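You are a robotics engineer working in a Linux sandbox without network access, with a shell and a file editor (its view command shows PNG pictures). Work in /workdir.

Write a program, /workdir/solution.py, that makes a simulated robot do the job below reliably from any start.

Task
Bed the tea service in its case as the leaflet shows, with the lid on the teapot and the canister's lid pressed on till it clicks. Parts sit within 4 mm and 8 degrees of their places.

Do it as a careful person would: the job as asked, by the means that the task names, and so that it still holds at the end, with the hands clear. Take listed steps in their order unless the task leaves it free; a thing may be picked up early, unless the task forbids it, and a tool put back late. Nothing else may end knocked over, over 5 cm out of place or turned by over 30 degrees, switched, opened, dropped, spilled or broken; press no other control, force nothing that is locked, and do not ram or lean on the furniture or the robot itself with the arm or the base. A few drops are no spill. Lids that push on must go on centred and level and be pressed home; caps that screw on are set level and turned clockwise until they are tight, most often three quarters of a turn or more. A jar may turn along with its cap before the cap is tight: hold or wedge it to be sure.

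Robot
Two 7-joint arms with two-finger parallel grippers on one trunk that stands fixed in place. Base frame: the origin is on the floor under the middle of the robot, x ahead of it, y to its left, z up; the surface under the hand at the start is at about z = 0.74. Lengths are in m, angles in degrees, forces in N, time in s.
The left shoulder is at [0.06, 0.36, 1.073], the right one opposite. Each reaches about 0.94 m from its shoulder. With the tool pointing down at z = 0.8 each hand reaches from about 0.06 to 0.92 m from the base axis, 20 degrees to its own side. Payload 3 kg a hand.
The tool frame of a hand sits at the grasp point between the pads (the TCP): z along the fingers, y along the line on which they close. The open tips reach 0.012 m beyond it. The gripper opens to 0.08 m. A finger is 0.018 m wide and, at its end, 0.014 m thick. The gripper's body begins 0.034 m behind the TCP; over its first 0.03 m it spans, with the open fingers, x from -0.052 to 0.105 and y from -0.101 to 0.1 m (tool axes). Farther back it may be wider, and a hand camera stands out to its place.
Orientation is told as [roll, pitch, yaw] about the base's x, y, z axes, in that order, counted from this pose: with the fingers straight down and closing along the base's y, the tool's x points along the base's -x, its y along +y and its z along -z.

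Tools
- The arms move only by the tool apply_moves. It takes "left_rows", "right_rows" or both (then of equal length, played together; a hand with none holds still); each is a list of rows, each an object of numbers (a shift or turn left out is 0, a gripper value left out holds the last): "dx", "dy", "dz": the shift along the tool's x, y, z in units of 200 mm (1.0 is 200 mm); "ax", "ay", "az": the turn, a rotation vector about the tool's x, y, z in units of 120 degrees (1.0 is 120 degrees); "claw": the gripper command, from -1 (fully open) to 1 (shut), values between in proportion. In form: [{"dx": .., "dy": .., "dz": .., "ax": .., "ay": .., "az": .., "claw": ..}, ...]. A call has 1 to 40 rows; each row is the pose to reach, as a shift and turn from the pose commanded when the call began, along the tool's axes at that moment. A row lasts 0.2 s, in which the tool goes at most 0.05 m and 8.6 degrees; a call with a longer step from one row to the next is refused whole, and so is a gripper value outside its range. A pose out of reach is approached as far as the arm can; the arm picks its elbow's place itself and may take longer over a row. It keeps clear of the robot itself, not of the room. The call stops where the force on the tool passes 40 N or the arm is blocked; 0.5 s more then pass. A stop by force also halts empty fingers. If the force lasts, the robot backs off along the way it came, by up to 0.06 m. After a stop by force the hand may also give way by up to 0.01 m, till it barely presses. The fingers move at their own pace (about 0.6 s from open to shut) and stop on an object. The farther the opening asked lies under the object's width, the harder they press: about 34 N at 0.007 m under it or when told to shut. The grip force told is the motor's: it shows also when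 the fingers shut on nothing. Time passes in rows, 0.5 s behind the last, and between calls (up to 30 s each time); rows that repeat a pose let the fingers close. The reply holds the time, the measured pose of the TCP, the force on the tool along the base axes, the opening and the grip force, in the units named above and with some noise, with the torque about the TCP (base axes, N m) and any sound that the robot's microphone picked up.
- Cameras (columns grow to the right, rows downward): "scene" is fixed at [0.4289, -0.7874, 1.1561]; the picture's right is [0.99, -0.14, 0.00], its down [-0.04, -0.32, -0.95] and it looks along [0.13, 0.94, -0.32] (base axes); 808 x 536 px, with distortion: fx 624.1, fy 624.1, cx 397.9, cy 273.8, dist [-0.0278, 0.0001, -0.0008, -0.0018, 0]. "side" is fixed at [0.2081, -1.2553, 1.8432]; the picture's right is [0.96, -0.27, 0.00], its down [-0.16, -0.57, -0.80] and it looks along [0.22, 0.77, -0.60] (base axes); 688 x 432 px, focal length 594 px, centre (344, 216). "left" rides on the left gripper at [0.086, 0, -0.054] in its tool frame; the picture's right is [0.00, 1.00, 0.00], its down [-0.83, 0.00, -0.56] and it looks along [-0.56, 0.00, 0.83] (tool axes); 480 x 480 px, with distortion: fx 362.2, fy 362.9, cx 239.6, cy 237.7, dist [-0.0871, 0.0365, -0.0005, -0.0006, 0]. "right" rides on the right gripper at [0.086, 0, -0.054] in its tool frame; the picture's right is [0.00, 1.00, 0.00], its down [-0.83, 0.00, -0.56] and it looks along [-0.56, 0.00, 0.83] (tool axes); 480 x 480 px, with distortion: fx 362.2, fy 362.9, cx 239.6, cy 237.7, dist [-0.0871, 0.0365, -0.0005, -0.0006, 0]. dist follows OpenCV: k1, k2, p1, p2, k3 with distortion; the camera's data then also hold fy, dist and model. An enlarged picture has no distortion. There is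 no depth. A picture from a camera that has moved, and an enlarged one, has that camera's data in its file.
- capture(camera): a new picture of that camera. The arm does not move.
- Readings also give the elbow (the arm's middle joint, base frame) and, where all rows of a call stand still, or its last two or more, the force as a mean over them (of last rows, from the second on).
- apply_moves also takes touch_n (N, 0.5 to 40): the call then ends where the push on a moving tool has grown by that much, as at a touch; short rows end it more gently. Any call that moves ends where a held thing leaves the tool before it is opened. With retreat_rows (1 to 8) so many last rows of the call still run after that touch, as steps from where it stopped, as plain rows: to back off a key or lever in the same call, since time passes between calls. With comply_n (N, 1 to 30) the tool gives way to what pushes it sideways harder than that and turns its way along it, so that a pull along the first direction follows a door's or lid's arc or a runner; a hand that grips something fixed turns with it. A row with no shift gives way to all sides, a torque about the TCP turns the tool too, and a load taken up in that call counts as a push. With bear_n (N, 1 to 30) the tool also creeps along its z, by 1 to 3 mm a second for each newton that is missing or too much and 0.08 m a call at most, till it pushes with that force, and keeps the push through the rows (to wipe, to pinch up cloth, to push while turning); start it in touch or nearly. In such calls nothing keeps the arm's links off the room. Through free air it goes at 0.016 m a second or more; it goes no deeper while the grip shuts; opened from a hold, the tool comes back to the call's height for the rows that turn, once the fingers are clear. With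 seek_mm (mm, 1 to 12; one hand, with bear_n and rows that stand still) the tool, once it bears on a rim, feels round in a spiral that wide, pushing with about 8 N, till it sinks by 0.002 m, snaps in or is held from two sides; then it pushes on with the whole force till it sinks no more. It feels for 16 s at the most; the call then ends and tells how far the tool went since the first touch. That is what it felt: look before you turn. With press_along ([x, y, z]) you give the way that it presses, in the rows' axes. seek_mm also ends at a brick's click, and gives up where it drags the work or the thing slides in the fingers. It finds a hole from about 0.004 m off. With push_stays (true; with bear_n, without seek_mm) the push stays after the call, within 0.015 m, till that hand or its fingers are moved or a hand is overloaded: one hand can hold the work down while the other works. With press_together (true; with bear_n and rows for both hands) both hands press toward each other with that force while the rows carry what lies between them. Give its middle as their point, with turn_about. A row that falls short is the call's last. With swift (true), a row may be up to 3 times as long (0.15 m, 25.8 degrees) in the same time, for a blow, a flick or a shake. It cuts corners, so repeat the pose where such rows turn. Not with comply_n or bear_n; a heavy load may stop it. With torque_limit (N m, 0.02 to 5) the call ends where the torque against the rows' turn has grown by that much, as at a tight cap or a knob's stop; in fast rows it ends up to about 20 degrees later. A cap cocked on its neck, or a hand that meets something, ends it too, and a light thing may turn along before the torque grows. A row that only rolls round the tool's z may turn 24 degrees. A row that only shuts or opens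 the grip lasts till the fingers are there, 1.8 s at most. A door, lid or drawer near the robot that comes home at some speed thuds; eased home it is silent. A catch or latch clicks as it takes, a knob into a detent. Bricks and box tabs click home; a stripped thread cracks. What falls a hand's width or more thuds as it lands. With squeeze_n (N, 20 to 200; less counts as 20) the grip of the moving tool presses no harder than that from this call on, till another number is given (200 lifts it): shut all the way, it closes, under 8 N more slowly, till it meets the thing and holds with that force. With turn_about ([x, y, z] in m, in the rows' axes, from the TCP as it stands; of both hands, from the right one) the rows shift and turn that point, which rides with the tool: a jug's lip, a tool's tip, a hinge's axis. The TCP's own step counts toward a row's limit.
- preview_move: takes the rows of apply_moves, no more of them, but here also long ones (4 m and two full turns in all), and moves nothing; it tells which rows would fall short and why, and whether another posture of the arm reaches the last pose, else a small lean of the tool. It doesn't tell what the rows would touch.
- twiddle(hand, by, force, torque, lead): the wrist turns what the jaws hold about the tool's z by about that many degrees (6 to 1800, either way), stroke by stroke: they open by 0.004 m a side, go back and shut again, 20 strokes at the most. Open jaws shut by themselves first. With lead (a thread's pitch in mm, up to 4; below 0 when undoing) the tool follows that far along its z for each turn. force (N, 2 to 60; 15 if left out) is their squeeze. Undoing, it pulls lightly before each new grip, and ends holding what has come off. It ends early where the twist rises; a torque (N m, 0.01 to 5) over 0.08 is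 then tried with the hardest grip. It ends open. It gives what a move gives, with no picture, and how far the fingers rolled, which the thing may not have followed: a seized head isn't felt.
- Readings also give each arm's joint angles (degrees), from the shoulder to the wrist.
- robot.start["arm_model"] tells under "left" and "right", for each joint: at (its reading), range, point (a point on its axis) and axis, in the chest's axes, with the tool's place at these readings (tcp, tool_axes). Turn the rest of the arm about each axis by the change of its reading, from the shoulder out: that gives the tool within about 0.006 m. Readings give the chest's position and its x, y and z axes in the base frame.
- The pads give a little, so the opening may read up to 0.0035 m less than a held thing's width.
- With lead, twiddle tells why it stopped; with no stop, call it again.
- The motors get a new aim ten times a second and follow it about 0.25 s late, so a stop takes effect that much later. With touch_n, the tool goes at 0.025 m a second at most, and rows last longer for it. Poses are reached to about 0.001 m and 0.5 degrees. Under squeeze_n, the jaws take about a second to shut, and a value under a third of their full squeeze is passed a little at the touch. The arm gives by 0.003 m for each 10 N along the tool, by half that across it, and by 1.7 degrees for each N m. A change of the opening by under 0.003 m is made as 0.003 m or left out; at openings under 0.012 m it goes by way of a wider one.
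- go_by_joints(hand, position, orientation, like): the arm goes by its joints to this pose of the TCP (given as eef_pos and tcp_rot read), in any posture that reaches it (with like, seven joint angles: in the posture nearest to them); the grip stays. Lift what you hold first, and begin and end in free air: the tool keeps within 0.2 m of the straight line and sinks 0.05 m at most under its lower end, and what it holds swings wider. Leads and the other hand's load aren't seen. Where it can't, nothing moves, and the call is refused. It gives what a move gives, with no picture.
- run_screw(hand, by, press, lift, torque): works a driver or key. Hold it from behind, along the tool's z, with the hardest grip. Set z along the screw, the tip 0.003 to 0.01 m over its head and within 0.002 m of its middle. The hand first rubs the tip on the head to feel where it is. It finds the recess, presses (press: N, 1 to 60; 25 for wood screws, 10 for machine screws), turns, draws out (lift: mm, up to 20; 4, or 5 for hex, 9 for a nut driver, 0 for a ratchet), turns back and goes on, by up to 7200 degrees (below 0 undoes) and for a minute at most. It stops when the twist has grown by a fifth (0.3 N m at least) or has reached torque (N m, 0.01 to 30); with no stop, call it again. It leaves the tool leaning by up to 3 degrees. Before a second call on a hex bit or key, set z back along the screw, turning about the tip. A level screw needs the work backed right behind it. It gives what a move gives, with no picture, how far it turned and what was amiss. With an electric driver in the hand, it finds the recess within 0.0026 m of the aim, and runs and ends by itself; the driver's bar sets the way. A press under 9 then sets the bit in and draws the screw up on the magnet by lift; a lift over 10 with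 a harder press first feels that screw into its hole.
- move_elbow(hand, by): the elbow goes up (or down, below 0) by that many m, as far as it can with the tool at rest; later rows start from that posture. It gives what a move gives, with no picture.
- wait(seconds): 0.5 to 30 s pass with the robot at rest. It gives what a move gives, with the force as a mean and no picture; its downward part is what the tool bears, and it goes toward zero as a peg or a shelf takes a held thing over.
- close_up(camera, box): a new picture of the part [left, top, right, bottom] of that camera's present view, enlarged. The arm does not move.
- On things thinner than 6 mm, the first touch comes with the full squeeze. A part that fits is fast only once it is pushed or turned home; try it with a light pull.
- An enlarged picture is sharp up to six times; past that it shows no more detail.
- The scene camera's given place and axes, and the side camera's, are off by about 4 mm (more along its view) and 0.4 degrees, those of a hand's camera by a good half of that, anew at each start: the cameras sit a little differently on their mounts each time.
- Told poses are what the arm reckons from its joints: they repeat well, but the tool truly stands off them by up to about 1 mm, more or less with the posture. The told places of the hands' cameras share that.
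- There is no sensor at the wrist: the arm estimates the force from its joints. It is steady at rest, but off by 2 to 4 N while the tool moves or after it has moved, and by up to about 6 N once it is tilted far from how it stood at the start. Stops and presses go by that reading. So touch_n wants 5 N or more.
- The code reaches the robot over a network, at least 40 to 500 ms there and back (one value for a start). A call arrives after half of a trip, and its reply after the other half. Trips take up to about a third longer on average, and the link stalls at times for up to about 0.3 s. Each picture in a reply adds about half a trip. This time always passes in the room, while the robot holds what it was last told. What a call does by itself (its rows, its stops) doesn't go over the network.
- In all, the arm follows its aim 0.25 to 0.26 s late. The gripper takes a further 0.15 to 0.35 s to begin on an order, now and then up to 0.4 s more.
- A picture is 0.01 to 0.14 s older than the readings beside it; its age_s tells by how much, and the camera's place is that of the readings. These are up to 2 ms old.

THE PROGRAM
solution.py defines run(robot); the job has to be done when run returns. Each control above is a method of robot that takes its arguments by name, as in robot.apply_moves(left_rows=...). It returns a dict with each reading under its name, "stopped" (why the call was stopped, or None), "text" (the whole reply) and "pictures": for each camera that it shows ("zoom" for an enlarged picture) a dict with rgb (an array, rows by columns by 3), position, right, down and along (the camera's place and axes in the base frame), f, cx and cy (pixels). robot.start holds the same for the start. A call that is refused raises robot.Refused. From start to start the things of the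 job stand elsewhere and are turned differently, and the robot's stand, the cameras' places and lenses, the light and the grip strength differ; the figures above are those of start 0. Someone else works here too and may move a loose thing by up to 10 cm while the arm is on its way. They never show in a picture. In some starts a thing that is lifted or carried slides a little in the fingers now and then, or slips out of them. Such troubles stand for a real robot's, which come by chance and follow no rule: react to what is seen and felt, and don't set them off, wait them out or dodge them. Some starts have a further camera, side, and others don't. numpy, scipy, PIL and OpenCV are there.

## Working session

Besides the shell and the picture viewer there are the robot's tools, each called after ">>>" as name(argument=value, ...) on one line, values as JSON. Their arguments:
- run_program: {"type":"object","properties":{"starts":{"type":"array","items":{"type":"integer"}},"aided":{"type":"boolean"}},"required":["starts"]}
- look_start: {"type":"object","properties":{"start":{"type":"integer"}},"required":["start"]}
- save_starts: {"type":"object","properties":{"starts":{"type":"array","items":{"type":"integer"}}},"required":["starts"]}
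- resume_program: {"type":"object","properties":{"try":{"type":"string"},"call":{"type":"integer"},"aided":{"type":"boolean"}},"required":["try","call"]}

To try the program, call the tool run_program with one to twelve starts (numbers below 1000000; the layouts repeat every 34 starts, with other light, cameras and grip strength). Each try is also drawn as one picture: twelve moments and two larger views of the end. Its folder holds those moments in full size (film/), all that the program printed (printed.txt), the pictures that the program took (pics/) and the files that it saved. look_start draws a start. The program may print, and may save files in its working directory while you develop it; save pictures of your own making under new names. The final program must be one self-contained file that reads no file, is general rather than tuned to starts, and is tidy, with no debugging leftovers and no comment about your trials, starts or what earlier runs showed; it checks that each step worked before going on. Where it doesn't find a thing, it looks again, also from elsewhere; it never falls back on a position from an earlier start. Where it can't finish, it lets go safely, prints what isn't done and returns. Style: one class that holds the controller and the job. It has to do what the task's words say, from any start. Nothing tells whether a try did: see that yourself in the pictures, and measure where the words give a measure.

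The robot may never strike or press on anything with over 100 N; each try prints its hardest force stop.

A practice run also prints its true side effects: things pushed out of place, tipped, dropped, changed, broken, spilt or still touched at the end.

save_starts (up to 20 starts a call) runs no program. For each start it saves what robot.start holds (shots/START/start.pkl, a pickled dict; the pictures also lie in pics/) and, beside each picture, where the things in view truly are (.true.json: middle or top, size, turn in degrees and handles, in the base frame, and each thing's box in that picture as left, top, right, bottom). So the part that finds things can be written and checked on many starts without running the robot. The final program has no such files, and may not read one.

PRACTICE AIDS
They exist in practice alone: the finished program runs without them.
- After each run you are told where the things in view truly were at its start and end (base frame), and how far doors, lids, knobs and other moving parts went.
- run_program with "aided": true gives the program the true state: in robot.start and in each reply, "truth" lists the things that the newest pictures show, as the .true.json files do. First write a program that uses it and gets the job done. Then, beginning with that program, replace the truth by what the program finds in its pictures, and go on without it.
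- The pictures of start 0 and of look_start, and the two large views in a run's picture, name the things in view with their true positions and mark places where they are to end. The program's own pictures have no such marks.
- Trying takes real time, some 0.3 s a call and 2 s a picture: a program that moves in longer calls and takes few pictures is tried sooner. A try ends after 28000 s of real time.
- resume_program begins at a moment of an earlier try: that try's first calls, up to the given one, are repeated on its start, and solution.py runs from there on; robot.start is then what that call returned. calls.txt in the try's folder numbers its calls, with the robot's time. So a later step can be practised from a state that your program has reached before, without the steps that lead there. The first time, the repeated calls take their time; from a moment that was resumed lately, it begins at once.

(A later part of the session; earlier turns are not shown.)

```bash
cd /workdir; ls; ls runs | tail -30; wc -l src/*; cat src/10_models.py
```

```text
pics
runs
shots
solution.py
src
start0
tools
view
012_start18
012_start19
012_start20
012_start21
012_start22
012_start28
012_start8
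012_start9
013_start23
013_start24
013_start25
013_start27
013_start30
013_start31
013_start32
013_start33
013_start44
013_start47
013_start48
013_start51
014_start0
014_start25
015_start0
015_start31
015_start32
015_start33
016_start0
016_start31
016_start32
016_start33
  294 src/10_models.py
  230 src/20_vision.py
  141 src/30_finding.py
  120 src/40_hands.py
  637 src/50_job.py
 1422 total
"""Beds a tea service in its case, in the order and arrangement that the leaflet shows.

The hand cameras find the case and the parts by colour and by fitting their known
shapes to the edges in the picture. Each part is measured again before it is gripped,
in the fingers just above its place, and after it has been let go.

Poses are 4 x 4 matrices in the base frame; lengths are in m and angles in degrees.
A part's own frame lies in the middle of its foot, with z up.
"""
import itertools
import math
from types import SimpleNamespace as Record

import cv2
import numpy as np
from scipy.optimize import least_squares
from scipy.spatial.transform import Rotation

MM = 0.001
TABLE = 0.74
UP = np.array([0.0, 0.0, 1.0])


# ---------------------------------------------------------------- poses

def pose(position=(0, 0, 0), axes=np.eye(3)):
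    matrix = np.eye(4)
    matrix[:3, :3], matrix[:3, 3] = axes, position
    return matrix


def turn(vector):
    return Rotation.from_rotvec(np.array(vector, float), degrees=True).as_matrix()


def upright(x, y, z, yaw=0.0):
    return pose((x, y, z), turn(yaw * UP))


def shifted(matrix, shift):
    return pose(matrix[:3, 3] + shift, matrix[:3, :3])


def place(matrix, points):
    """Points given in the frame of a pose, told in the base frame."""
    return np.asarray(points) @ matrix[:3, :3].T + matrix[:3, 3]


def inverse(matrix):
    return np.linalg.inv(matrix)


def yaw_of(matrix):
    return math.degrees(math.atan2(matrix[1, 0] - matrix[0, 1], matrix[0, 0] + matrix[1, 1]))


def tilt_of(matrix):
    return math.degrees(math.acos(np.clip(matrix[2, 2], -1, 1)))


def angle_between(a, b):
    return math.degrees(Rotation.from_matrix(a[:3, :3].T @ b[:3, :3]).magnitude())


def between(a, b, share):
    """The pose that lies this share of the way from a to b."""
    rotation = Rotation.from_matrix(b[:3, :3] @ a[:3, :3].T).as_rotvec(degrees=True)
    return pose(a[:3, 3] + (b - a)[:3, 3] * share, turn(rotation * share) @ a[:3, :3])


def apart(a, b):
    """The level distance between two poses."""
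    return float(np.linalg.norm(a[:2, 3] - b[:2, 3]))


def wrap(angle, period=360):
    return (angle + period / 2) % period - period / 2


def unit(vectors):
    return vectors / (np.linalg.norm(vectors, axis=-1, keepdims=True) + 1e-12)


# ---------------------------------------------------------------- shapes (given in mm)

# The change of colour on crossing an edge outward, where the table's colour is grey.
# EITHER stands for any change.
BRIGHTER = np.array([1.0, 1.0, 1.0]) / 3
DARKER = -BRIGHTER
OFF_RED = np.array([-1.0, 1.3, -0.3])
EITHER = np.zeros(3)


def circle(radius, z, count=48, middle=(0, 0)):
    angles = np.linspace(0, 2 * np.pi, count, endpoint=False)
    return np.c_[middle[0] + radius * np.cos(angles), middle[1] + radius * np.sin(angles),
                 np.full(count, z)]


def lathe(profile):
    return np.vstack([circle(radius, z) for radius, z in profile]) * MM


def block(xs, ys, zs):
    return np.array(list(itertools.product(xs, ys, zs)), float) * MM


def edge(points, outward, along, contrast, facing=UP):
    """Points on an edge that shows to a camera on the side that it is facing."""
    columns = np.asarray(points) * MM, outward, along, contrast, facing
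    return np.hstack([np.broadcast_to(c, (len(points), 3)) for c in columns])


def ring(radius, z, contrast, count=48, middle=(0, 0), slope=0):
    """A round edge on a face that slopes outward by this many degrees."""
    radial, sin, cos = circle(1, 0, count), math.sin(math.radians(slope)), math.cos(math.radians(slope))
    return edge(circle(radius, z, count, middle), cos * radial - sin * UP, np.cross(UP, radial),
                contrast, sin * radial + cos * UP)


def line(start, end, outward, contrast, count, facing=UP):
    start, end = np.array(start, float), np.array(end, float)
    points = start + np.linspace(0.1, 0.9, count)[:, None] * (end - start)
    return edge(points, outward, unit(end - start), contrast, facing)


def tube(path):
    """A bent tube in the plane y = 0, from (x, z, radius) along its middle."""
    path = np.array(path, float)
    fine = np.linspace(0, len(path) - 1, 3 * len(path))
    x, z, radius = (np.interp(fine, np.arange(len(path)), c) * MM for c in path.T)
    return np.c_[x, 0 * x, z], radius


def shape(solid, edges, colour, outline=None, **facts):
    """What the program knows of a thing.

    solid: points round its body; colour and tint: its colour, and the share of it that has it;
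    outline: the contrast along its silhouette, up to the height belly; grip: the TCP's height
    over its foot; width: across the grip; headings: those that the hand may have on it;
    period: of its turn, 0 if it is round; columns: (x, y, radius, top) that cover it;
    sunk: the height up to which it is hidden; rests: the tilts at which it may lie after a fall;
    topples: the tilt to which it has to be brought lest it fall back.
    """
    radius, top = np.linalg.norm(solid[:, :2], axis=1).max(), solid[:, 2].max()
    facts = {"tubes": [], "period": 0, "headings": range(0, 360, 15), "tint": 0.75,
             "belly": math.inf, "sunk": -1, "rests": (), "topples": 180, "tilt": 0,
             "columns": np.array([(0, 0, radius, top)]), **facts}
    return Record(solid=solid, edges=np.vstack(edges), colour=colour, outline=outline,
                  radius=radius, height=top, **facts)


def teapot():
    body = lathe([(18, 0), (23.5, 4), (27.7, 10), (29, 16), (29.5, 21), (28.7, 27), (26.8, 33),
                  (23.2, 38.5), (18.8, 42.4)])
    spout = tube([(28, 21, 4.4), (37, 24.5, 4), (42, 34, 3.4), (48.5, 40, 2.7)])
    handle = tube([(-26, 32.5, 3), (-41, 34, 3), (-46, 31, 3), (-48.5, 24.5, 3), (-47, 19, 3),
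                   (-43, 15.5, 3), (-28, 10.5, 3)])
    return shape(body, [ring(17.4, 42.4, BRIGHTER)], "red", OFF_RED, tubes=[spout, handle],
                 grip=30 * MM, width=57.4 * MM, period=360, rests=(180,),
                 headings=(0, 20, 40, 140, 160, 180, 200, 220, 320, 340),
                 columns=np.array([(0, 0, 29, 43), (-40, 0, 12, 38), (40, 0, 12, 43)]) * MM)


def teapot_lid():
    edges = [ring(20, 8.4, DARKER, slope=80), ring(5.5, 13.3, EITHER, 16, slope=80),
             ring(5.8, 22.4, EITHER, 16)]
    return shape(lathe([(20, 6.3), (20, 8.4), (6.3, 22), (5, 23)]), edges, "red", EITHER,
                 belly=9.5 * MM, grip=25.5 * MM, width=12.6 * MM, rests=(134,),
                 columns=np.array([(0, 0, 20, 12), (0, 0, 7, 23)]) * MM)


def pitcher():
    body = lathe([(17.4, 0), (22.5, 4), (24.7, 12), (25.2, 20), (25, 29), (23.5, 56.5)])
    edges = [ring(22.2, 57.4, BRIGHTER, slope=50), ring(23.5, 56.5, EITHER, 24)]
    return shape(body, edges, "green", EITHER, belly=30 * MM, grip=42 * MM, width=48.5 * MM,
                 rests=(92, 180))


def canister():
    body = lathe([(23.2, 0), (24.1, 1), (24.1, 42.2), (20.5, 50.5), (19, 52)])
    edges = [ring(20.5, 50.5, EITHER)] + [
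        ring(24.1, z, side * OFF_RED, 24, slope=90)
        for z, side in ((39.1, 1), (37.7, -1), (6.9, 1), (5.1, -1))]
    return shape(body, edges, "red", OFF_RED, belly=42.3 * MM, tint=0.3, grip=42 * MM,
                 width=48 * MM, rests=(90, 180))


def canister_lid():
    edges = [ring(23.9, 12, DARKER, slope=80), ring(20.7, 0, DARKER, slope=180)]
    return shape(lathe([(23.9, 0), (23.9, 12), (23.1, 13)]), edges, "yellow", EITHER,
                 grip=14.5 * MM, width=48.6 * MM, rests=(90, 180), topples=60)


def cup(colour):
    body = lathe([(12.9, 0), (18.5, 7), (20.4, 13), (21.2, 19), (21.5, 35.1)])
    return shape(body, [ring(19.2, 35.1, BRIGHTER), ring(21.5, 35.1, EITHER, 24)], colour, EITHER,
                 belly=30 * MM, grip=34 * MM, width=42.5 * MM, rests=(63, 88, 180))


def scoop():
    arc = np.radians(np.linspace(-104, 104, 15))
    radial = np.c_[np.sin(arc), 0 * arc, -np.cos(arc)]
    body = np.vstack([(0, y, 13) + 13 * radial for y in (-40, 40)]) * MM
    edges = []
    for side in (-1, 1):
        across, end, low = (side, 0, 0), (0, side, 0), radial[3:-3]
        edges += [line((side * x, -40, 16.3), (side * x, 40, 16.3), across, contrast, 14)
                  for x, contrast in ((9, BRIGHTER), (12.3, EITHER))]
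        edges += [line((x - 1.25, side * 40, 16.3), (x + 1.25, side * 40, 16.3), end, EITHER, 3)
                  for x in (-10.7, 10.7)]
        edges += [edge((0, side * 40, 12.8) + 9.7 * low, end, np.cross(low, end), EITHER, -low)]
    return shape(body, edges, "yellow", grip=20.5 * MM, width=26 * MM, period=180,
                 headings=(90, 270), rests=(180,),
                 columns=np.array([(0, y, 16, 16) for y in range(-30, 31, 15)]) * MM)


def tipped(kind, tilt):
    """The shape of a part that has fallen over by this angle, with its top toward -x."""
    axes = turn((0, -tilt, 0)) @ turn(-kind.headings[0] * UP)
    solid = kind.solid @ axes.T
    _, y, z = solid.T
    middle = solid[np.abs(y) > y.max() - 0.6 * MM].mean(axis=0)
    rest = pose((-middle[0], 0, -z.min()), axes)
    sole = ring(kind.solid[0, 0] / MM, 0, EITHER, 24, slope=180)
    edges = kind.edges if kind.period else np.vstack([kind.edges, sole])
    points, outward, along, contrast, facing = np.split(edges, 5, axis=1)
    edges = edge(place(rest, points) / MM, outward @ axes.T, along @ axes.T, contrast,
                 facing @ axes.T)
    period = kind.period if tilt == 180 else 360
    facts = {"columns": kind.columns} if kind.tubes else {}
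    return shape(place(rest, kind.solid), [edges], kind.colour, EITHER, tint=kind.tint, tilt=tilt,
                 tubes=[(place(rest, path), radius) for path, radius in kind.tubes],
                 grip=max(middle[2] - z.min() + 5 * MM, np.ptp(z) - 20 * MM, 14.5 * MM),
                 width=2 * y.max(), period=period, headings=range(0, 360, 180 if period else 15),
                 topples=kind.topples, **facts)


SHAPES = {"teapot": teapot(), "teapot lid": teapot_lid(), "pitcher": pitcher(),
          "canister": canister(), "canister lid": canister_lid(), "white cup": cup("white"),
          "green cup": cup("green"), "scoop": scoop()}
FALLEN = {name: [tipped(kind, tilt) for tilt in kind.rests] for name, kind in SHAPES.items()}

# The case: x along its long side, the teapot's spout toward +x.
FOAM, WALL = 30, 32.5
POCKETS = [(-72, 40, 30), (25, 40, 26), (100, 40, 25),
           (-108, -45, 22), (-53, -45, 22), (2, -45, 22), (57, -45, 22)]


def case():
    edges = [ring(r, FOAM, BRIGHTER, 32, (x, y)) for x, y, r in POCKETS]
    edges[0] = edges[0][np.abs(edges[0][:, 4]) > 0.3]
    for side in (-1, 1):
        x, y = np.array([(side, 0, 0), (0, side, 0)])
        edges += [
            line((-126, 40 + side * 4.9, FOAM), (-102, 40 + side * 4.9, FOAM), y, BRIGHTER, 6),
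            line((112 + side * 14, -81, FOAM), (112 + side * 14, 1, FOAM), x, BRIGHTER, 16),
            line((98, side * 41 - 40, FOAM), (126, side * 41 - 40, FOAM), y, BRIGHTER, 6)]
        for z, way in ((FOAM, -1), (WALL, 1)):
            edges += [line((side * 142, -90, z), (side * 142, 90, z), x, DARKER, 16, way * x),
                      line((-150, side * 87, z), (150, side * 87, z), y, DARKER, 24, way * y)]
    x, y = np.mgrid[-160:161:4, -104:105:4].reshape(2, -1)
    foam = (np.abs(x) < 142) & (np.abs(y) < 87) & ((np.abs(x - 112) > 14) | (np.abs(y + 40) > 41))
    for pocket_x, pocket_y, radius in POCKETS:
        foam &= np.hypot(x - pocket_x, y - pocket_y) > radius
    return shape(block((-145, 145), (-90, 90), (0, WALL)), edges, "foam", grip=FOAM * MM,
                 period=360, marks=np.c_[x, y, 0 * x + FOAM] * MM, marked=foam)


def leaflet():
    """A sloping sheet, x along its foot, with two yellow drawings in its lowest row."""
    x, run = np.mgrid[-204:205:4, 6:93:17].reshape(2, -1)
    drawn = (run > 15) & (run < 80) & (np.abs(np.abs(x - 3) - 98) < 55)
    return Record(solid=block((-210, 210), (0, 195), (0,)).tolist()
                  + block((-210, 210), (150,), (265,)).tolist(), colour="gold",
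                  marks=np.c_[x, run * 0.5, run * 0.866] * MM, marked=drawn)


CASE, LEAFLET = case(), leaflet()

# The leaflet's steps: the part, its seat in the case (x, y, z of the foot), what it goes on.
STEPS = [
    ("teapot", (-72, 40, 12), None),
    ("teapot lid", (-72, 40, 49.5), "teapot"),
    ("pitcher", (25, 40, 12), None),
    ("canister", (100, 40, 12), None),
    ("canister lid", (100, 40, 56), "canister"),
    ("white cup", (-108, -45, 12), None),
    ("green cup", (-53, -45, 12), None),
    ("green cup", (2, -45, 12), None),
    ("white cup", (57, -45, 12), None),
    ("scoop", (112, -40, 23), None),
]
```

```bash
cd /workdir; cat src/20_vision.py src/30_finding.py
```

```text
# ---------------------------------------------------------------- pictures

def table_colour(pictures):
    """The table's colour for one camera: the commonest tint of its wide pictures."""
    pixels = np.vstack([cv2.blur(p["rgb"], (5, 5))[:320:4, ::4].reshape(-1, 3)
                        for p in pictures]) + 4.0
    tints = np.log(pixels[:, [0, 2]] / pixels[:, [1]])
    near = np.abs(tints - (0.07, -0.14)).max(axis=1) < 0.25
    for limit in (0.06, 0.03):
        near = np.abs(tints - np.median(tints[near], axis=0)).max(axis=1) < limit
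    red, blue = np.exp(np.median(tints[near], axis=0))
    return np.array([red, 1.0, blue], np.float32)


def make_view(picture, white, mount=np.eye(4)):
    """A picture balanced on the table's colour; mount corrects the camera's told pose."""
    u, _, v = np.linalg.svd(np.c_[picture["right"], picture["down"], picture["along"]])
    told = pose(picture["position"], u @ v)
    rgb = cv2.GaussianBlur((picture["rgb"].astype(np.float32) + 4) / white, (0, 0), 0.7)
    return Record(rgb=rgb, told=told, camera=told @ mount,
                  focal=np.array([picture["f"], picture.get("fy", picture["f"])]),
                  middle=np.array([picture["cx"], picture["cy"]]),
                  dist=np.array(picture.get("dist", np.zeros(5)), float),
                  hidden=np.zeros(rgb.shape[:2], np.uint8))


def project(view, points, camera=None):
    local = place(inverse(view.camera if camera is None else camera), points)
    x, y = (np.clip(local[..., i] / np.maximum(local[..., 2], MM), -2, 2) for i in (0, 1))
    k1, k2, p1, p2, k3 = view.dist
    r = x * x + y * y
    gain = 1 + r * (k1 + r * (k2 + r * k3))
    bent = (x * gain + 2 * p1 * x * y + p2 * (r + 2 * x * x),
            y * gain + 2 * p2 * x * y + p1 * (r + 2 * y * y))
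    return np.stack(bent, axis=-1) * view.focal + view.middle


def point_at(view, pixel, z, near=None):
    """Where the ray through a pixel meets the height z. A flat ray tells that poorly,
    so it is not followed far from a point that is known to be near."""
    plain = ((np.array(pixel, float) - view.middle) / view.focal).reshape(1, 1, 2)
    ray = np.r_[cv2.undistortPoints(plain, np.eye(3), view.dist)[0, 0], 1]
    ray, point = view.camera[:3, :3] @ unit(ray), view.camera[:3, 3]
    if near is not None:
        point = point + ray * np.linalg.norm(near - point)
    point = point + ray * (z - point[2]) * ray[2] / max(ray[2] ** 2, 0.1)
    return np.r_[point[:2], z]


def scale_at(view, point):
    """Pixels to a metre at this point."""
    return view.focal[0] / max(place(inverse(view.camera), point)[2], 0.03)


def sample(image, pixels):
    pixels = pixels.astype(np.float32)
    return cv2.remap(image, pixels[..., 0], pixels[..., 1], cv2.INTER_LINEAR,
                     borderMode=cv2.BORDER_REPLICATE)


def shows(view, pixels):
    """Which of these pixels are in the picture and not hidden."""
    size = np.array(view.hidden.shape[::-1])
    index = np.clip(np.round(pixels), 0, size - 1).astype(int)
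    inside = ((pixels >= 3) & (pixels <= size - 4)).all(axis=-1)
    return inside & (view.hidden[index[..., 1], index[..., 0]] == 0)


def silhouette(view, solids, margin=0):
    mask = np.zeros_like(view.hidden)
    for points in solids:
        hull = cv2.convexHull(np.round(project(view, points)).astype(np.int32))
        cv2.fillConvexPoly(mask, hull, 1)
    return cv2.dilate(mask, np.ones((2 * margin + 1,) * 2, np.uint8))


def without(view, solids):
    """The same view with these bodies masked out."""
    return Record(**{**vars(view), "hidden": view.hidden | silhouette(view, solids, 3)})


def solids_of(kind, at):
    """The convex bodies that make up a part."""
    limbs = [(middle[:, None] + block(*[(-4, 4)] * 3)).reshape(-1, 3) for middle, _ in kind.tubes]
    return [place(at, body) for body in [kind.solid] + limbs]


def bodies(parts):
    return [body for part in parts for body in solids_of(part.kind, part.pose)]


def colours(view):
    """Masks of the colours that the things are told apart by."""
    if not hasattr(view, "colours"):
        log = np.log(cv2.GaussianBlur(view.rgb, (0, 0), 1.0))
        red, blue = log[..., 0] - log[..., 1], log[..., 2] - log[..., 1]
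        reddish = red + 0.3 * blue > 0.16
        level = cv2.dilate(log[..., 1], np.ones((3, 3), np.uint8))
        yellow = (blue < -0.2) & ~reddish
        bright = np.percentile(level[yellow], 70) - 0.45 if yellow.any() else 0
        view.colours = {"red": reddish, "green": (red < -0.11) & (blue < 0.1), "yellow": yellow,
                        "white": (blue > 0.04) & (blue < 0.25) & (red > -0.14) & (red < 0.02),
                        "gold": blue < -0.4,
                        "foam": yellow & (blue < -0.45) & (log[..., 1] > bright)}
    return view.colours


# ---------------------------------------------------------------- fitting shapes to edges

def outline_edges(view, kind, at):
    """Edge points along the silhouette of a part, in the part's frame."""
    pixels = project(view, place(at, kind.solid)).astype(np.float32)
    corners = cv2.convexHull(pixels, returnPoints=False)[:, 0]
    corners = np.r_[corners, corners[0]]
    run = np.r_[0, np.cumsum(np.linalg.norm(np.diff(pixels[corners], axis=0), axis=1))]
    spots = (np.arange(48) + 0.5) / 48 * run[-1]
    points, ahead, behind = (
        np.c_[tuple(np.interp(spots + step, run, c) for c in kind.solid[corners].T)]
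        for step in (0, run[-1] / 200, -run[-1] / 200))
    eye = place(inverse(at), view.camera[:3, 3])
    along = unit(ahead - behind)
    outward = unit(np.cross(along, eye - points))
    outward *= np.sign(np.sum(outward * (points - kind.solid.mean(axis=0)), axis=1))[:, None]
    found = [edge(points / MM, outward, along, kind.outline, eye - points)[points[:, 2] < kind.belly]]
    for (middle, radius), side in itertools.product(kind.tubes, (-1, 1)):
        along = unit(np.gradient(middle, axis=0))
        outward = side * unit(np.cross(along, eye - middle))
        points = middle + outward * radius[:, None]
        free = [cv2.pointPolygonTest(pixels[corners], tuple(map(float, p)), True) < -1.5
                for p in project(view, place(at, points))]
        found.append(edge(points / MM, outward, along, kind.outline, eye - points)[free])
    return np.vstack(found)


def edges_in_view(view, kind, at):
    """The edge points that should show: their pixels, normals and contrasts."""
    edges = kind.edges
    if kind.outline is not None:
        edges = np.vstack([edges, outline_edges(view, kind, at)])
    points, outward, along, contrast, facing = np.split(edges, 5, axis=1)
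    sight = unit(place(inverse(at), view.camera[:3, 3]) - points)
    pixels, beside, ahead = project(view, place(at, [points, points + outward * 0.1 * MM,
                                                     points + along * 0.1 * MM]))
    normal = unit((ahead - pixels)[:, ::-1] * (1, -1))
    normal *= np.sign(np.sum(normal * (beside - pixels), axis=1))[:, None]
    faced = (np.sum(sight * unit(facing), axis=1) > 0.15) & (points[:, 2] > kind.sunk)
    keep = faced & shows(view, pixels)
    return Record(points=points[keep], pixels=pixels[keep], normal=normal[keep],
                  contrast=contrast[keep], share=keep.sum() / max(faced.sum(), 1))


def contrast_of(change, edges):
    """How much of the contrast that each edge point expects lies in these changes of colour."""
    either = 0.7 * np.linalg.norm(change - 0.4 * change.mean(axis=2, keepdims=True), axis=2)
    return np.where(edges.contrast.any(axis=1)[:, None],
                    np.einsum("psc,pc->ps", change, edges.contrast), either)


def seek_edges(view, edges, span):
    """How far along its normal each edge point really lies, and how strong it is there."""
    steps = np.arange(-round(span) - 2, round(span) + 2.1, 0.5)
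    tangent = edges.normal[:, None, ::-1] * (1, -1)
    pixels = edges.pixels[:, None] + steps[:, None] * edges.normal[:, None]
    rgb = sum(sample(view.rgb, pixels + side * tangent) for side in (-1, 0, 1))
    slope = contrast_of((rgb[:, 4:] - rgb[:, :-4]) / rgb.mean(axis=(1, 2))[:, None, None], edges)
    steps = steps[2:-2]
    peak = (slope[:, 1:-1] >= slope[:, 2:]) & (slope[:, 1:-1] >= slope[:, :-2])
    liking = peak * slope[:, 1:-1] / (1 + (steps[1:-1] / span) ** 2)
    best, rows = liking.argmax(axis=1) + 1, np.arange(len(slope))
    before, strength, after = (slope[rows, best + i] for i in (-1, 0, 1))
    between = 0.25 * (after - before) / np.maximum(2 * strength - before - after, 1e-6)
    return steps[best] + np.clip(between, -0.5, 0.5), strength * (liking.max(axis=1) > 0)


def nudged(at, change, axes, pivot):
    """A pose shifted (mm) and turned (degrees) along the given axes about a point."""
    about = pose(pivot + axes @ change[:3] * MM, turn(axes @ change[3:]))
    return about @ shifted(at, -pivot)


def fit(view, kind, guess, spread, span=4 * MM, axes=np.eye(3)):
    """Fits a shape to the picture. spread tells how far the guess may be off in each of
    its six freedoms; quality is the share of the shape's edges that are then met."""
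    pivot = place(guess, kind.grip * UP)
    scale = scale_at(view, pivot)
    change, at = np.zeros(6), guess
    fine = max(0.5 * MM * scale, 1.3)
    for reach in np.r_[np.geomspace(max(span * scale, 2 * fine), 2 * fine, 5), 2 * fine]:
        edges = edges_in_view(view, kind, at)
        if len(edges.points) < 12:
            return Record(pose=guess, quality=0.0, support=0.0, share=0.0)
        offset, strength = seek_edges(view, edges, reach)
        trust = np.clip(strength / 0.08, 0, 1) * (strength > 0.02)
        moved = project(view, [place(nudged(guess, change + 0.01 * step, axes, pivot), edges.points)
                               for step in np.eye(6)])
        slopes = np.sum((moved - edges.pixels) * edges.normal, axis=2).T / 0.01
        miss, noise = offset, max(reach / 3, 0.5 * fine)
        for loosely in (3, 1.5, 1, 1):
            weight = trust / (1 + (miss / (noise * loosely)) ** 2) ** 2 / (3 * noise) ** 2
            stiff = 1 / np.square(spread)
            step = np.linalg.solve(slopes.T * weight @ slopes + np.diag(stiff),
                                   slopes.T @ (weight * offset) - stiff * change)
            miss = offset - slopes @ step
        change = change + step
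        at = nudged(guess, change, axes, pivot)
    met = trust * (np.abs(miss) < fine)
    good = met > 0.5
    return Record(pose=at, quality=float(met.mean()), support=met.sum(), share=edges.share,
                  points=edges.points[good], normal=edges.normal[good],
                  pixels=(edges.pixels + offset[:, None] * edges.normal)[good])


def slide(view, kind, guess, reach):
    """Slides a shape over the picture, level and within reach, to where it fits best."""
    edges = edges_in_view(view, kind, guess)
    if len(edges.points) < 12:
        return -1.0, guess
    top = place(guess, kind.solid.mean(axis=0))
    scale = scale_at(view, top)
    step = max(min(reach / 8, 1.2 * MM) * scale, 1.0)
    line_up = np.arange(-round(reach * scale / step), round(reach * scale / step) + 1) * step
    shifts = np.array(list(itertools.product(line_up, line_up)))
    outer, inner = (sample(view.rgb, (edges.pixels + side * step * edges.normal)[:, None] + shifts)
                    for side in (1.2, -1.2))
    change = contrast_of((outer - inner) / (outer + inner).mean(axis=2, keepdims=True), edges)
    scores = np.clip(change / 0.08, -1, 1).mean(axis=0)
    found = point_at(view, project(view, top) + shifts[scores.argmax()], top[2], top)
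    return float(scores.max()), shifted(guess, found - top)



# ---------------------------------------------------------------- finding things

CELL = 4 * MM
MAP = np.mgrid[0.15:1.25:CELL, -0.65:0.75:CELL].transpose(1, 2, 0)


def top_map(views, colour, z):
    """The plane at height z from above: 1 where the colour shows, -1 where not, 0 if unseen."""
    total, seen = 0, 0
    for view in views:
        pixels = project(view, np.dstack([MAP, np.full(MAP.shape[:2], z)]))
        shown = shows(view, pixels)
        total = total + shown * (2 * sample(np.float32(colours(view)[colour]), pixels) - 1)
        seen = seen + shown
    return np.float32(total / np.maximum(seen, 1))


def search(views, kind, yaws):
    """Where on the table a large thing's pattern of colour fits best, and how well (to 1)."""
    maps = {z: top_map(views, kind.colour, TABLE + z) for z in set(kind.marks[:, 2])}
    weights = np.where(kind.marked, 0.5 / kind.marked.sum(), -0.5 / (~kind.marked).sum())
    half = math.ceil(np.linalg.norm(kind.marks[:, :2], axis=1).max() / CELL)
    found = []
    for yaw in yaws:
        cells = np.round(place(upright(0, 0, 0, yaw), kind.marks)[:, :2] / CELL).astype(int) + half
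        scores = 0
        for z, plane in maps.items():
            kernel, level = np.zeros((2 * half + 1,) * 2, np.float32), kind.marks[:, 2] == z
            np.add.at(kernel, tuple(cells[level].T), weights[level])
            scores = scores + cv2.filter2D(plane, -1, kernel, borderType=cv2.BORDER_CONSTANT)
        best = np.unravel_index(scores.argmax(), scores.shape)
        found.append((float(scores[best]), upright(*MAP[best], TABLE, yaw)))
    return max(found, key=lambda pair: pair[0])


def fit_limbs(view, kind, at):
    """Turns a part till its limbs cover the colour that shows beside its body.
    Also gives by how much this fits better than the other way round."""
    beside = (silhouette(view, [place(at, kind.solid)], 2) | view.hidden) == 0
    beside &= silhouette(view, [place(at, lathe([(56, 0), (56, 44)]))]) > 0
    seen, scale = colours(view)[kind.colour] & beside, scale_at(view, place(at, kind.grip * UP))
    yaws, scores = np.arange(-180, 180, 3), []
    for yaw in yaws:
        drawn = np.zeros_like(view.hidden)
        for middle, radius in kind.tubes:
            pixels = np.int32(np.round(project(view, place(at @ upright(0, 0, 0, yaw), middle))))
            cv2.polylines(drawn, [pixels], False, 1, math.ceil(2 * radius.mean() * scale))
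        drawn = (drawn > 0) & beside
        scores.append((drawn & seen).sum() / max((drawn | seen).sum(), 1))
    if max(scores) < 0.3:
        return at, 0
    best = np.argmax(scores + 0.08 * (np.abs(yaws) < 20))
    lead = scores[best] - np.max(np.array(scores)[np.abs(wrap(yaws - yaws[best])) > 90])
    return at @ upright(0, 0, 0, yaws[best]), lead


def fit_standing(view, kind, guess, reach, yaws=(0,)):
    """Fits a part that stands within reach of a guess, turned from it by one of these yaws."""
    slid = [slide(view, kind, guess @ upright(0, 0, 0, yaw), reach) for yaw in yaws]
    guess, lead = max(slid, key=lambda pair: pair[0])[1], 0
    if kind.tubes:
        guess, lead = fit_limbs(view, kind, guess)
    lean = 4 if kind.tilt % 180 else 0.5
    found = fit(view, kind, guess, (5, 5, 1, lean, lean, 8 if kind.period else 0.01), 3 * MM)
    height = kind.grip if kind.tilt else kind.height
    top = place(found.pose, height * UP)
    x, y, _ = point_at(view, project(view, top), guess[2, 3] + height, top)
    found.pose, found.lead = upright(x, y, guess[2, 3], yaw_of(found.pose)), lead
    return found


def likeness(view, kind, found):
    """How well a fitted part shows, by its edges and by its colour (to 1)."""
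    inside = (silhouette(view, [place(found.pose, kind.solid)]) > 0) & (view.hidden == 0)
    coloured = (colours(view)[kind.colour] & inside).sum() / max(inside.sum(), 1)
    return found.quality * min(1, coloured / kind.tint) ** 2 * min(1, found.share / 0.8) ** 2


def spot_parts(view, name, kinds):
    """Where a part with one of these shapes may stand in this view, and how well it fits there."""
    mask = np.uint8(colours(view)[kinds[0].colour] & (view.hidden == 0))
    mask = cv2.morphologyEx(mask, cv2.MORPH_CLOSE, np.ones((5, 5), np.uint8))
    count, blobs, stats, middles = cv2.connectedComponentsWithStats(mask)
    for blob, kind in itertools.product(range(1, count), kinds):
        x, y, z = point_at(view, middles[blob], TABLE + 0.6 * kind.height)
        size = math.sqrt(stats[blob, cv2.CC_STAT_AREA]) / scale_at(view, (x, y, z))
        if 12 * MM < size < 80 * MM and 0.15 < x < 1.05:
            yaws = range(0, kind.period or 1, 12)
            found = fit_standing(view, kind, upright(x, y, TABLE), 22 * MM, yaws)
            explained = silhouette(view, solids_of(kind, found.pose), 2)[blobs == blob].mean()
            yield Record(name=name, kind=kind, pose=found.pose,
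                         score=likeness(view, kind, found) * explained)


def agreement(views, part):
    """How many edge points speak for a part, less those against it, in the views that show it."""
    fits = [(view, fit_standing(view, part.kind, part.pose, 4 * MM)) for view in views]
    votes = [(likeness(view, part.kind, found) - 0.5) * found.support / found.quality
             for view, found in fits if found.share > 0.6 and found.quality]
    return sum(votes) / max(len(votes), 1)


def fit_mount(sightings, case):
    """The camera's true place on its hand, and the case's, from fits in several views."""
    def poses(values):
        return (pose(values[:3] * MM, turn(values[3:6])),
                case @ upright(values[6] * MM, values[7] * MM, 0, values[8]))

    def misses(values):
        mount, at = poses(values)
        return np.concatenate([values[:6] / (3, 3, 3, 0.3, 0.3, 0.3)] + [
            np.sum((project(view, place(at, found.points), view.told @ mount) - found.pixels)
                   * found.normal, axis=1) * math.sqrt(30 / len(found.points))
            for view, found in sightings])

    values = least_squares(misses, np.zeros(9), diff_step=None, method="lm").x
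    return *poses(values), float(np.sqrt(np.sum(misses(values)[6:] ** 2) / 30 / len(sightings)))


def best_fit(fits):
    return max(fits, key=lambda found: found.support)


def fit_held(view, kind, tool, inside):
    """Fits a part in the fingers, where it may have shifted, sunk or (less likely) swung."""
    guess, axes, yaw = tool @ inside, tool[:3, :3], 2 if kind.period else 0.01
    best = best_fit(fit(view, kind, start, (2, 2, 1.2, 0.5, 1, yaw), 1.5 * MM, axes)
                    for start in (guess, slide(view, kind, guess, 3.5 * MM)[1]))
    if best.quality > 0.85:
        return best
    to_beat = 1.15 * best.support
    for swung, sunk in itertools.product((0, -10, 10), (-3, 0, 3, 6, 10)):
        start = nudged(guess, np.array([0, 0, sunk, 0, swung, 0]), axes, place(tool, 4 * MM * UP))
        found = fit(view, kind, slide(view, kind, start, 7 * MM)[1],
                    (2, 2, 2, 1, 5 if swung else 1, yaw), 1.5 * MM, axes)
        support = found.support * (0.85 if swung else 1)
        if support > to_beat:
            best, to_beat = found, support
    return best
```

```bash
cd /workdir; cat src/40_hands.py; cat tools/build.sh tools/tip.py tools/hook.py
```

```text
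# ---------------------------------------------------------------- the arms and hands

SIDES = {"left": 1, "right": -1}
DOWN = np.diag([-1.0, 1.0, -1.0])
EYE = np.array([86, 0, -54]) * MM
SIGHT = np.array([-0.5623, 0, 0.827])
TIP = 12.2 * MM
OPEN = 0.08
PITCHES = (0, 10, 20, 30, -8, -16, -24, -30)
UNTWISTED = [-25, -20, -18, 146, -8, 54, -40]


def fingers(tool, opening):
    """The convex bodies that make up the two fingers."""
    pieces = []
    for side in (-1, 1):
        y = side * opening / 2 / MM
        pieces += [block((-9.5, 9.5), (y, y + side * 15), (-9, 12.2)),
                   np.vstack([block((-10, 10), (y + side * 6, y + side * 15), (-6,)),
                              block((-11, 11), (y + side * 11, y + side * 28), (-30, -45))])]
    return [place(tool, body) for body in pieces]


def hand_points(opening):
    """Points on those faces of a hand that may meet things, in the tool's frame."""
    y = opening / 2 / MM
    half = np.vstack([block((-9, 0, 9), (y, y + 7, y + 14), (12.2,)),
                      block((-10, 0, 10), (y + 15,), (-6,)), block((-11, 0, 11), (y + 28,), (-30,)),
                      block((-20, 0, 20), range(0, 101, 10), (-34,)),
                      block((-32, 32), range(0, 101, 20), (-60,)),
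                      block((-52,), (0, 20), (-60, -110)), block((98,), (0, 13), (-46,)),
                      block((78,), (0, 13), (-58,)), block((114,), (0, 13), (-66,)),
                      circle(55, -130, 12) * MM, circle(55, -210, 12) * MM])
    return np.vstack([half, half * (1, -1, 1)])


def column_gap(points, columns):
    """The least distance from points to upright cylinders (x, y, radius, top)."""
    level = np.linalg.norm(points[:, None, :2] - columns[:, :2], axis=2) - columns[:, 2]
    return np.maximum(level, points[:, None, 2] - columns[:, 3]).min()


def tool_at(position, yaw, roll=0.0, pitch=0.0):
    """A tool pose whose camera looks along yaw; a pitch above 0 raises the camera."""
    return pose(position, turn(yaw * UP) @ turn((roll, pitch, 0)) @ DOWN)


def looking_at(point, distance, yaw, pitch):
    tool = tool_at(point, yaw, 0, pitch)
    return shifted(tool, -tool[:3, :3] @ (EYE + SIGHT * distance))


def shoulder(hand):
    return np.array([0.06, 0.36 * SIDES[hand], 1.073])


def to_polar(hand, tool):
    """Radius and bearing from the shoulder, height, the wrist's twist, roll and pitch."""
    x, y, _ = tool[:3, 3] - shoulder(hand)
    bearing, axes = math.degrees(math.atan2(y, x)), tool[:3, :3] @ DOWN
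    yaw = yaw_of(axes)
    roll, pitch, _ = Rotation.from_matrix(turn(-yaw * UP) @ axes).as_rotvec(degrees=True)
    twist = wrap(yaw - bearing + 45 * SIDES[hand])
    return np.array([math.hypot(x, y), bearing, tool[2, 3], twist, roll, pitch])


def from_polar(hand, values):
    radius, bearing, z, twist, roll, pitch = values
    x, y, _ = shoulder(hand) + turn(bearing * UP)[:, 0] * radius
    return tool_at((x, y, z), twist + bearing - 45 * SIDES[hand], roll, pitch)


def stretch(hand, tool):
    """The distance from the shoulder to the wrist."""
    back = -tool[:3, 2]
    flange = tool[:3, 3] + 0.207 * back - shoulder(hand)
    return float(np.linalg.norm(flange - 0.088 * unit(flange - back * (flange @ back))))


def reaches(hand, tool):
    return 0.225 < stretch(hand, tool) < 0.711 and abs(to_polar(hand, tool)[3]) < 150


def straight(start, end, step):
    """Poses along a straight line, no farther apart than a step or than 8 degrees."""
    length = np.linalg.norm((end - start)[:3, 3])
    count = math.ceil(max(length / step, angle_between(start, end) / 8, 1))
    return [between(start, end, row / count) for row in range(1, count + 1)]


def swing(hand, start, end, step):
    """Poses along an arc about the shoulder, between two polar poses."""
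    coarse = [from_polar(hand, values) for values in np.linspace(start, end, 9)]
    rows = max(max(np.linalg.norm(b[:3, 3] - a[:3, 3]) / step, angle_between(a, b) / 8)
               for a, b in zip(coarse, coarse[1:]))
    return [from_polar(hand, values)
            for values in np.linspace(start, end, math.ceil(8 * rows) + 1)[1:]]


def as_row(step):
    """A row of apply_moves from a pose in the tool's frame."""
    values = np.r_[step[:3, 3] / 0.2, Rotation.from_matrix(step[:3, :3]).as_rotvec(degrees=True) / 120]
    return dict(zip(("dx", "dy", "dz", "ax", "ay", "az"), values.tolist()))


def righting_pitch(kind, inside):
    """The hand's pitch at which a fallen part, held like this, would be upright."""
    x, _, z = inside[:3, :3] @ turn((0, -kind.tilt, 0)) @ UP
    return math.degrees(math.atan2(x, -z)) % 360


def grips_of(kind):
    """The ways to hold a part: the tool's pose in the part's frame, and its lean."""
    rolls = (0, -6, 6, -11, 11) if kind.period else (0,)
    for heading, roll, pitch in itertools.product(kind.headings, rolls, PITCHES):
        grip = tool_at(kind.grip * UP, heading, roll, pitch)
        dip = -place(grip, block((-9, 9), (0,), (TIP / MM,)))[:, 2].min() + kind.grip - TIP
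        yield shifted(grip, dip * UP), math.hypot(roll, max(pitch, -1.8 * pitch))
#!/bin/bash
cd /workdir; cat src/*.py > solution.py
if [ "$1" = dev ]; then cat tools/hook.py >> solution.py; fi
if [ -n "$2" ]; then cat tools/tip.py >> solution.py; echo "TIPS = $2" >> solution.py; fi
python -c "import solution" && wc -l solution.py


# ======== experiment: tips parts over first
_rp = righting_pitch
def _tip(self, name, times):
    global righting_pitch
    part = next(p for p in self.loose if p.name == name and not p.kind.tilt)
    for n in range(times):
        def rank(o):
            pitch = _rp(part.kind, inverse(o.grip))
            return o.cost + (wrap(pitch) if part.kind.tilt < 120 else pitch) / 2
        kind = part.kind
        if not kind.tilt and name in ('pitcher', 'canister'):
            part.kind = Record(**{**vars(kind), 'grip': 36 * MM})
        if name == 'teapot' and not kind.tilt:
            part.kind = Record(**{**vars(kind), 'headings': (0, 180)})
        if name in ('scoop', 'teapot lid', 'teapot') and not kind.tilt:
            part.kind = Record(**{**vars(part.kind), 'topples': 0})
        options = self.pick_options(part)
        o = min(options, key=rank)
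        self.pick(part, o.hand, o.grip)
        righting_pitch = lambda *a: 90
        try: spot = self.righting_spot()
        finally: righting_pitch = _rp
        self.set_down(spot); self.lose_track(self.loose[-1], spot)
        self.look_again()
        print('TIPPED', name, [(t['name'], t['centre'], t['tilt']) for t in _truth[0] if t['name'] == _TN[name]])
        if name in self.missing(): return
        part = self.loose[-1]
_run = TeaPacker.run
def _tip_run(self):
    self.survey()
    for name, times in TIPS[int(self.case[0, 3] > .5)]:
        try: _tip(self, name, times)
        except LookupError as e:
            print('Trying tip failed', e)
            if self.held: self.set_down(self.held.home)
            if self.last_seen is not None: self.look_again()
    _run(self)
TeaPacker.run = _tip_run


# ======== development hook
import pickle, time, traceback
LOG = []
_view_no = [0]
def _fmt(m): return f"{np.round(m[:3,3]*1000,1).tolist()} y{yaw_of(m):.1f} t{tilt_of(m):.1f}"
def _kname(kind):
    return next((n for n, k in SHAPES.items() if k.edges is kind.edges or any(f is kind for f in FALLEN[n])), 'case')
def _tag(kind): return _kname(kind) + (f'@{kind.tilt}' if kind.tilt else '')
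def _wrap(name, show):
    old = getattr(TeaPacker, name)
    def new(self, *a, **k):
        LOG.append(('enter', name, [x for x in a if isinstance(x, (str, int, float))]))
        r = old(self, *a, **k)
        try: t = show(self, r, *a, **k)
        except Exception as e: t = 'LOGERR ' + repr(e)
        if t is not None: print(f"{self.reading['t']:.0f} {name}: {t}")
        return r
    setattr(TeaPacker, name, new)
_TN = {'teapot': 'clay teapot', 'teapot lid': 'clay teapot lid', 'pitcher': 'celadon pitcher', 'canister': 'sealed tea canister', 'canister lid': 'tea canister lid', 'scoop': 'bamboo scoop', 'white cup': 'tasting cup', 'green cup': 'tasting cup', 'case': 'tea service case'}
_truth = [[]]
def _err(kind, at):
    T = [t for t in _truth[0] if t['name'] == _TN[_kname(kind)]]
    if not T: return ''
    c = place(at, [0, 0, T[0]['size'][2] / 2] if not kind.tilt else (kind.solid.min(0) + kind.solid.max(0)) / 2); t = min(T, key=lambda t: np.linalg.norm(c - t['centre']))
    return f" ERR{np.round((c - t['centre'])*1000,1).tolist()} tt{t['tilt']}" + (f" dy{wrap(yaw_of(at)-t['yaw']):.0f}" if kind.period else '')
_fit = fit
_fits = []
def fit(view, kind, guess, spread, *a, **k):
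    r = _fit(view, kind, guess, spread, *a, **k)
    _fits.append((kind, r, guess))
    LOG.append(('fit', getattr(view, 'no', -1), _tag(kind), guess, r.pose, r.quality, tuple(spread)))
    return r
def _last(n=1):
    k, r, g = max(_fits[-n:], key=lambda f: f[1].quality)
    return f"{_tag(k)} q{r.quality:.2f} sh{r.share:.2f} d{np.round((r.pose-g)[:3,3]*1000,1).tolist()} t{tilt_of(r.pose):.1f}" + _err(k, r.pose)
def _look(self, hand, wide=False, _old=TeaPacker.look):
    cap = self.robot.capture
    class Tap:
        def __getattr__(s, n): return getattr(rob, n)
        def capture(s, **k):
            r = cap(**k); box.append(r); return r
    rob, box = self.robot, []
    self.robot = Tap()
    try: v = _old(self, hand, wide)
    finally: self.robot = rob
    _truth[0] = box[0].get('truth', [])
    v.no = _view_no[0]; _view_no[0] += 1
    p = dict(box[0]['pictures'][hand]); p['rgb'] = cv2.imencode('.png', p['rgb'])[1]
    LOG.append(('look', v.no, hand, p, self.white[hand], self.mount[hand], self.tool(hand), self.opening(hand), _truth[0], self.reading['t']))
    return v
TeaPacker.look = _look
def _play(self, r, hand, path, opening=None, **k):
    R = self.reading
    extra = [l for l in R['text'].split('\n') if l and not l.startswith(('left_', 'right_', 'chest', 't:', 'left joints', 'right joints', 'stopped: None'))]
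    LOG.append(('play', hand, path[-1] if path else None, self.tool(hand), k, {x: y for x, y in R.items() if x not in ('pictures', 'arm_model')}))
    if not r or 'bear_n' in k or any('heard' in l for l in extra):
        return f"{hand} ok={r} miss{np.round((self.tool(hand)-path[-1])[:3,3]*1000,1).tolist()} F{R[hand+'_wrist_force']} w{self.opening(hand)} {k} {' '.join(extra)[:260]}"
_wrap('play', _play)
_wrap('take_stock', lambda s, r, v: f"{r} views{len(v)} case {s.case is not None and _fmt(s.case)} leaflet {s.leaflet is not None and _fmt(s.leaflet)} " + ' '.join(f"{_tag(p.kind)}:{p.score:.2f}" for p in s.loose) + f" missing {s.missing()}")
_wrap('calibrate', lambda s, r, h: f"{h} {np.round(s.mount[h][:3,3]*1000,1).tolist()} {np.round(Rotation.from_matrix(s.mount[h][:3,:3]).as_rotvec(degrees=True),2).tolist()} case {_fmt(s.case)} q{[round(f[1].quality,2) for f in _fits[-3:]]}")
_wrap('follow_part', lambda s, r, h, p, *a: f"#{_view_no[0]-1} True " + _last(1))
_wrap('read_heading', lambda s, r, p: f"#{_view_no[0]-1} lead {_fits[-1][1].lead:.2f}" + _err(p.kind, p.pose))
_fit_held = fit_held
_held = [None]
def fit_held(view, kind, tool, inside):
    n = len(LOG); r = _fit_held(view, kind, tool, inside); del LOG[n:]
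    LOG.append(('fit', getattr(view, 'no', -1), _tag(kind), tool @ inside, r.pose, r.quality, 'held'))
    _held[0] = (r, tool, inside); return r
def _true_in(kind, tool):
    T = [t for t in _truth[0] if t['name'] == _TN[_kname(kind)]]
    if not T: return ''
    t = min(T, key=lambda t: np.linalg.norm(tool[:3, 3] - t['centre']))
    return f" TRUEIN{np.round(place(inverse(tool), t['centre'])*1000).tolist()}"
_wrap('follow_held', lambda s, r: f"#{_view_no[0]-1} {_held[0][0].quality > .5} {s.held.name} q{_held[0][0].quality:.2f} t{tilt_of(_held[0][0].pose):.1f} chg{np.round((inverse(_held[0][1]) @ _held[0][0].pose - _held[0][2])[:3,3]*1000,1).tolist()}{_err(s.held.kind, s.tool(s.held.hand) @ s.held.pose)}{_true_in(s.held.kind, s.tool(s.held.hand))} w{s.opening(s.held.hand)}")
_wrap('follow_case', lambda s, r, *a: f"#{_view_no[0]-1} {_fits[-1][1].quality > .6} " + _last())
_wrap('follow_bedded', lambda s, r, v, step: f"#{_view_no[0]-1} {r} " + _last())
_wrap('plan', lambda s, r, p, step: f"== step {step} {_tag(p.kind)} at {_fmt(p.pose)} -> " + (f"{r.hand} cost {r.cost:.1f} polar {np.round(to_polar(r.hand, p.pose @ r.grip),2).tolist()} spot {r.spot is not None and _fmt(r.spot)}" if r else 'None'))
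_wrap('look_again', lambda s, r: f"#{_view_no[0]-1} missing {s.missing()} last {s.loose and hasattr(s.loose[-1], 'score') and (_tag(s.loose[-1].kind), round(float(s.loose[-1].score), 2), _fmt(s.loose[-1].pose), _err(s.loose[-1].kind, s.loose[-1].pose))}")
_wrap('righting_spot', lambda s, r: f"{_fmt(r)} tool {np.round(to_polar(s.held.hand, s.tool_for(r)), 3).tolist()} want {righting_pitch(s.held.kind, s.held.pose):.0f}")
_wrap('untwist', lambda s, r, h: f"{h} {s.reading[h + '_joint angles']} {s.reading['stopped']}")
_work = TeaPacker.work_on
def _work_on(self, step):
    try: _work(self, step)
    except (KeyError, IndexError): traceback.print_exc(file=__import__('sys').stdout); raise
    except LookupError: print(f"{self.reading['t']:.0f} #{_view_no[0]-1} SETBACK {_fits and _last()} | {self.reading['stopped']}"); raise
TeaPacker.work_on = _work_on
def run(robot):
    job = TeaPacker(robot)
    import io, contextlib
    out = io.StringIO()
    try:
        with contextlib.redirect_stdout(out):
            try: job.run()
            except Exception: traceback.print_exc(file=out)
    finally:
        open('log.txt', 'w').write(out.getvalue())
        pickle.dump(LOG, open('log.pkl', 'wb'))
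        print('\n'.join(l[:200] for l in out.getvalue().split('\n') if any(k in l for k in ('Stopped', 'Error', 'Trying', 'Not '))))
```

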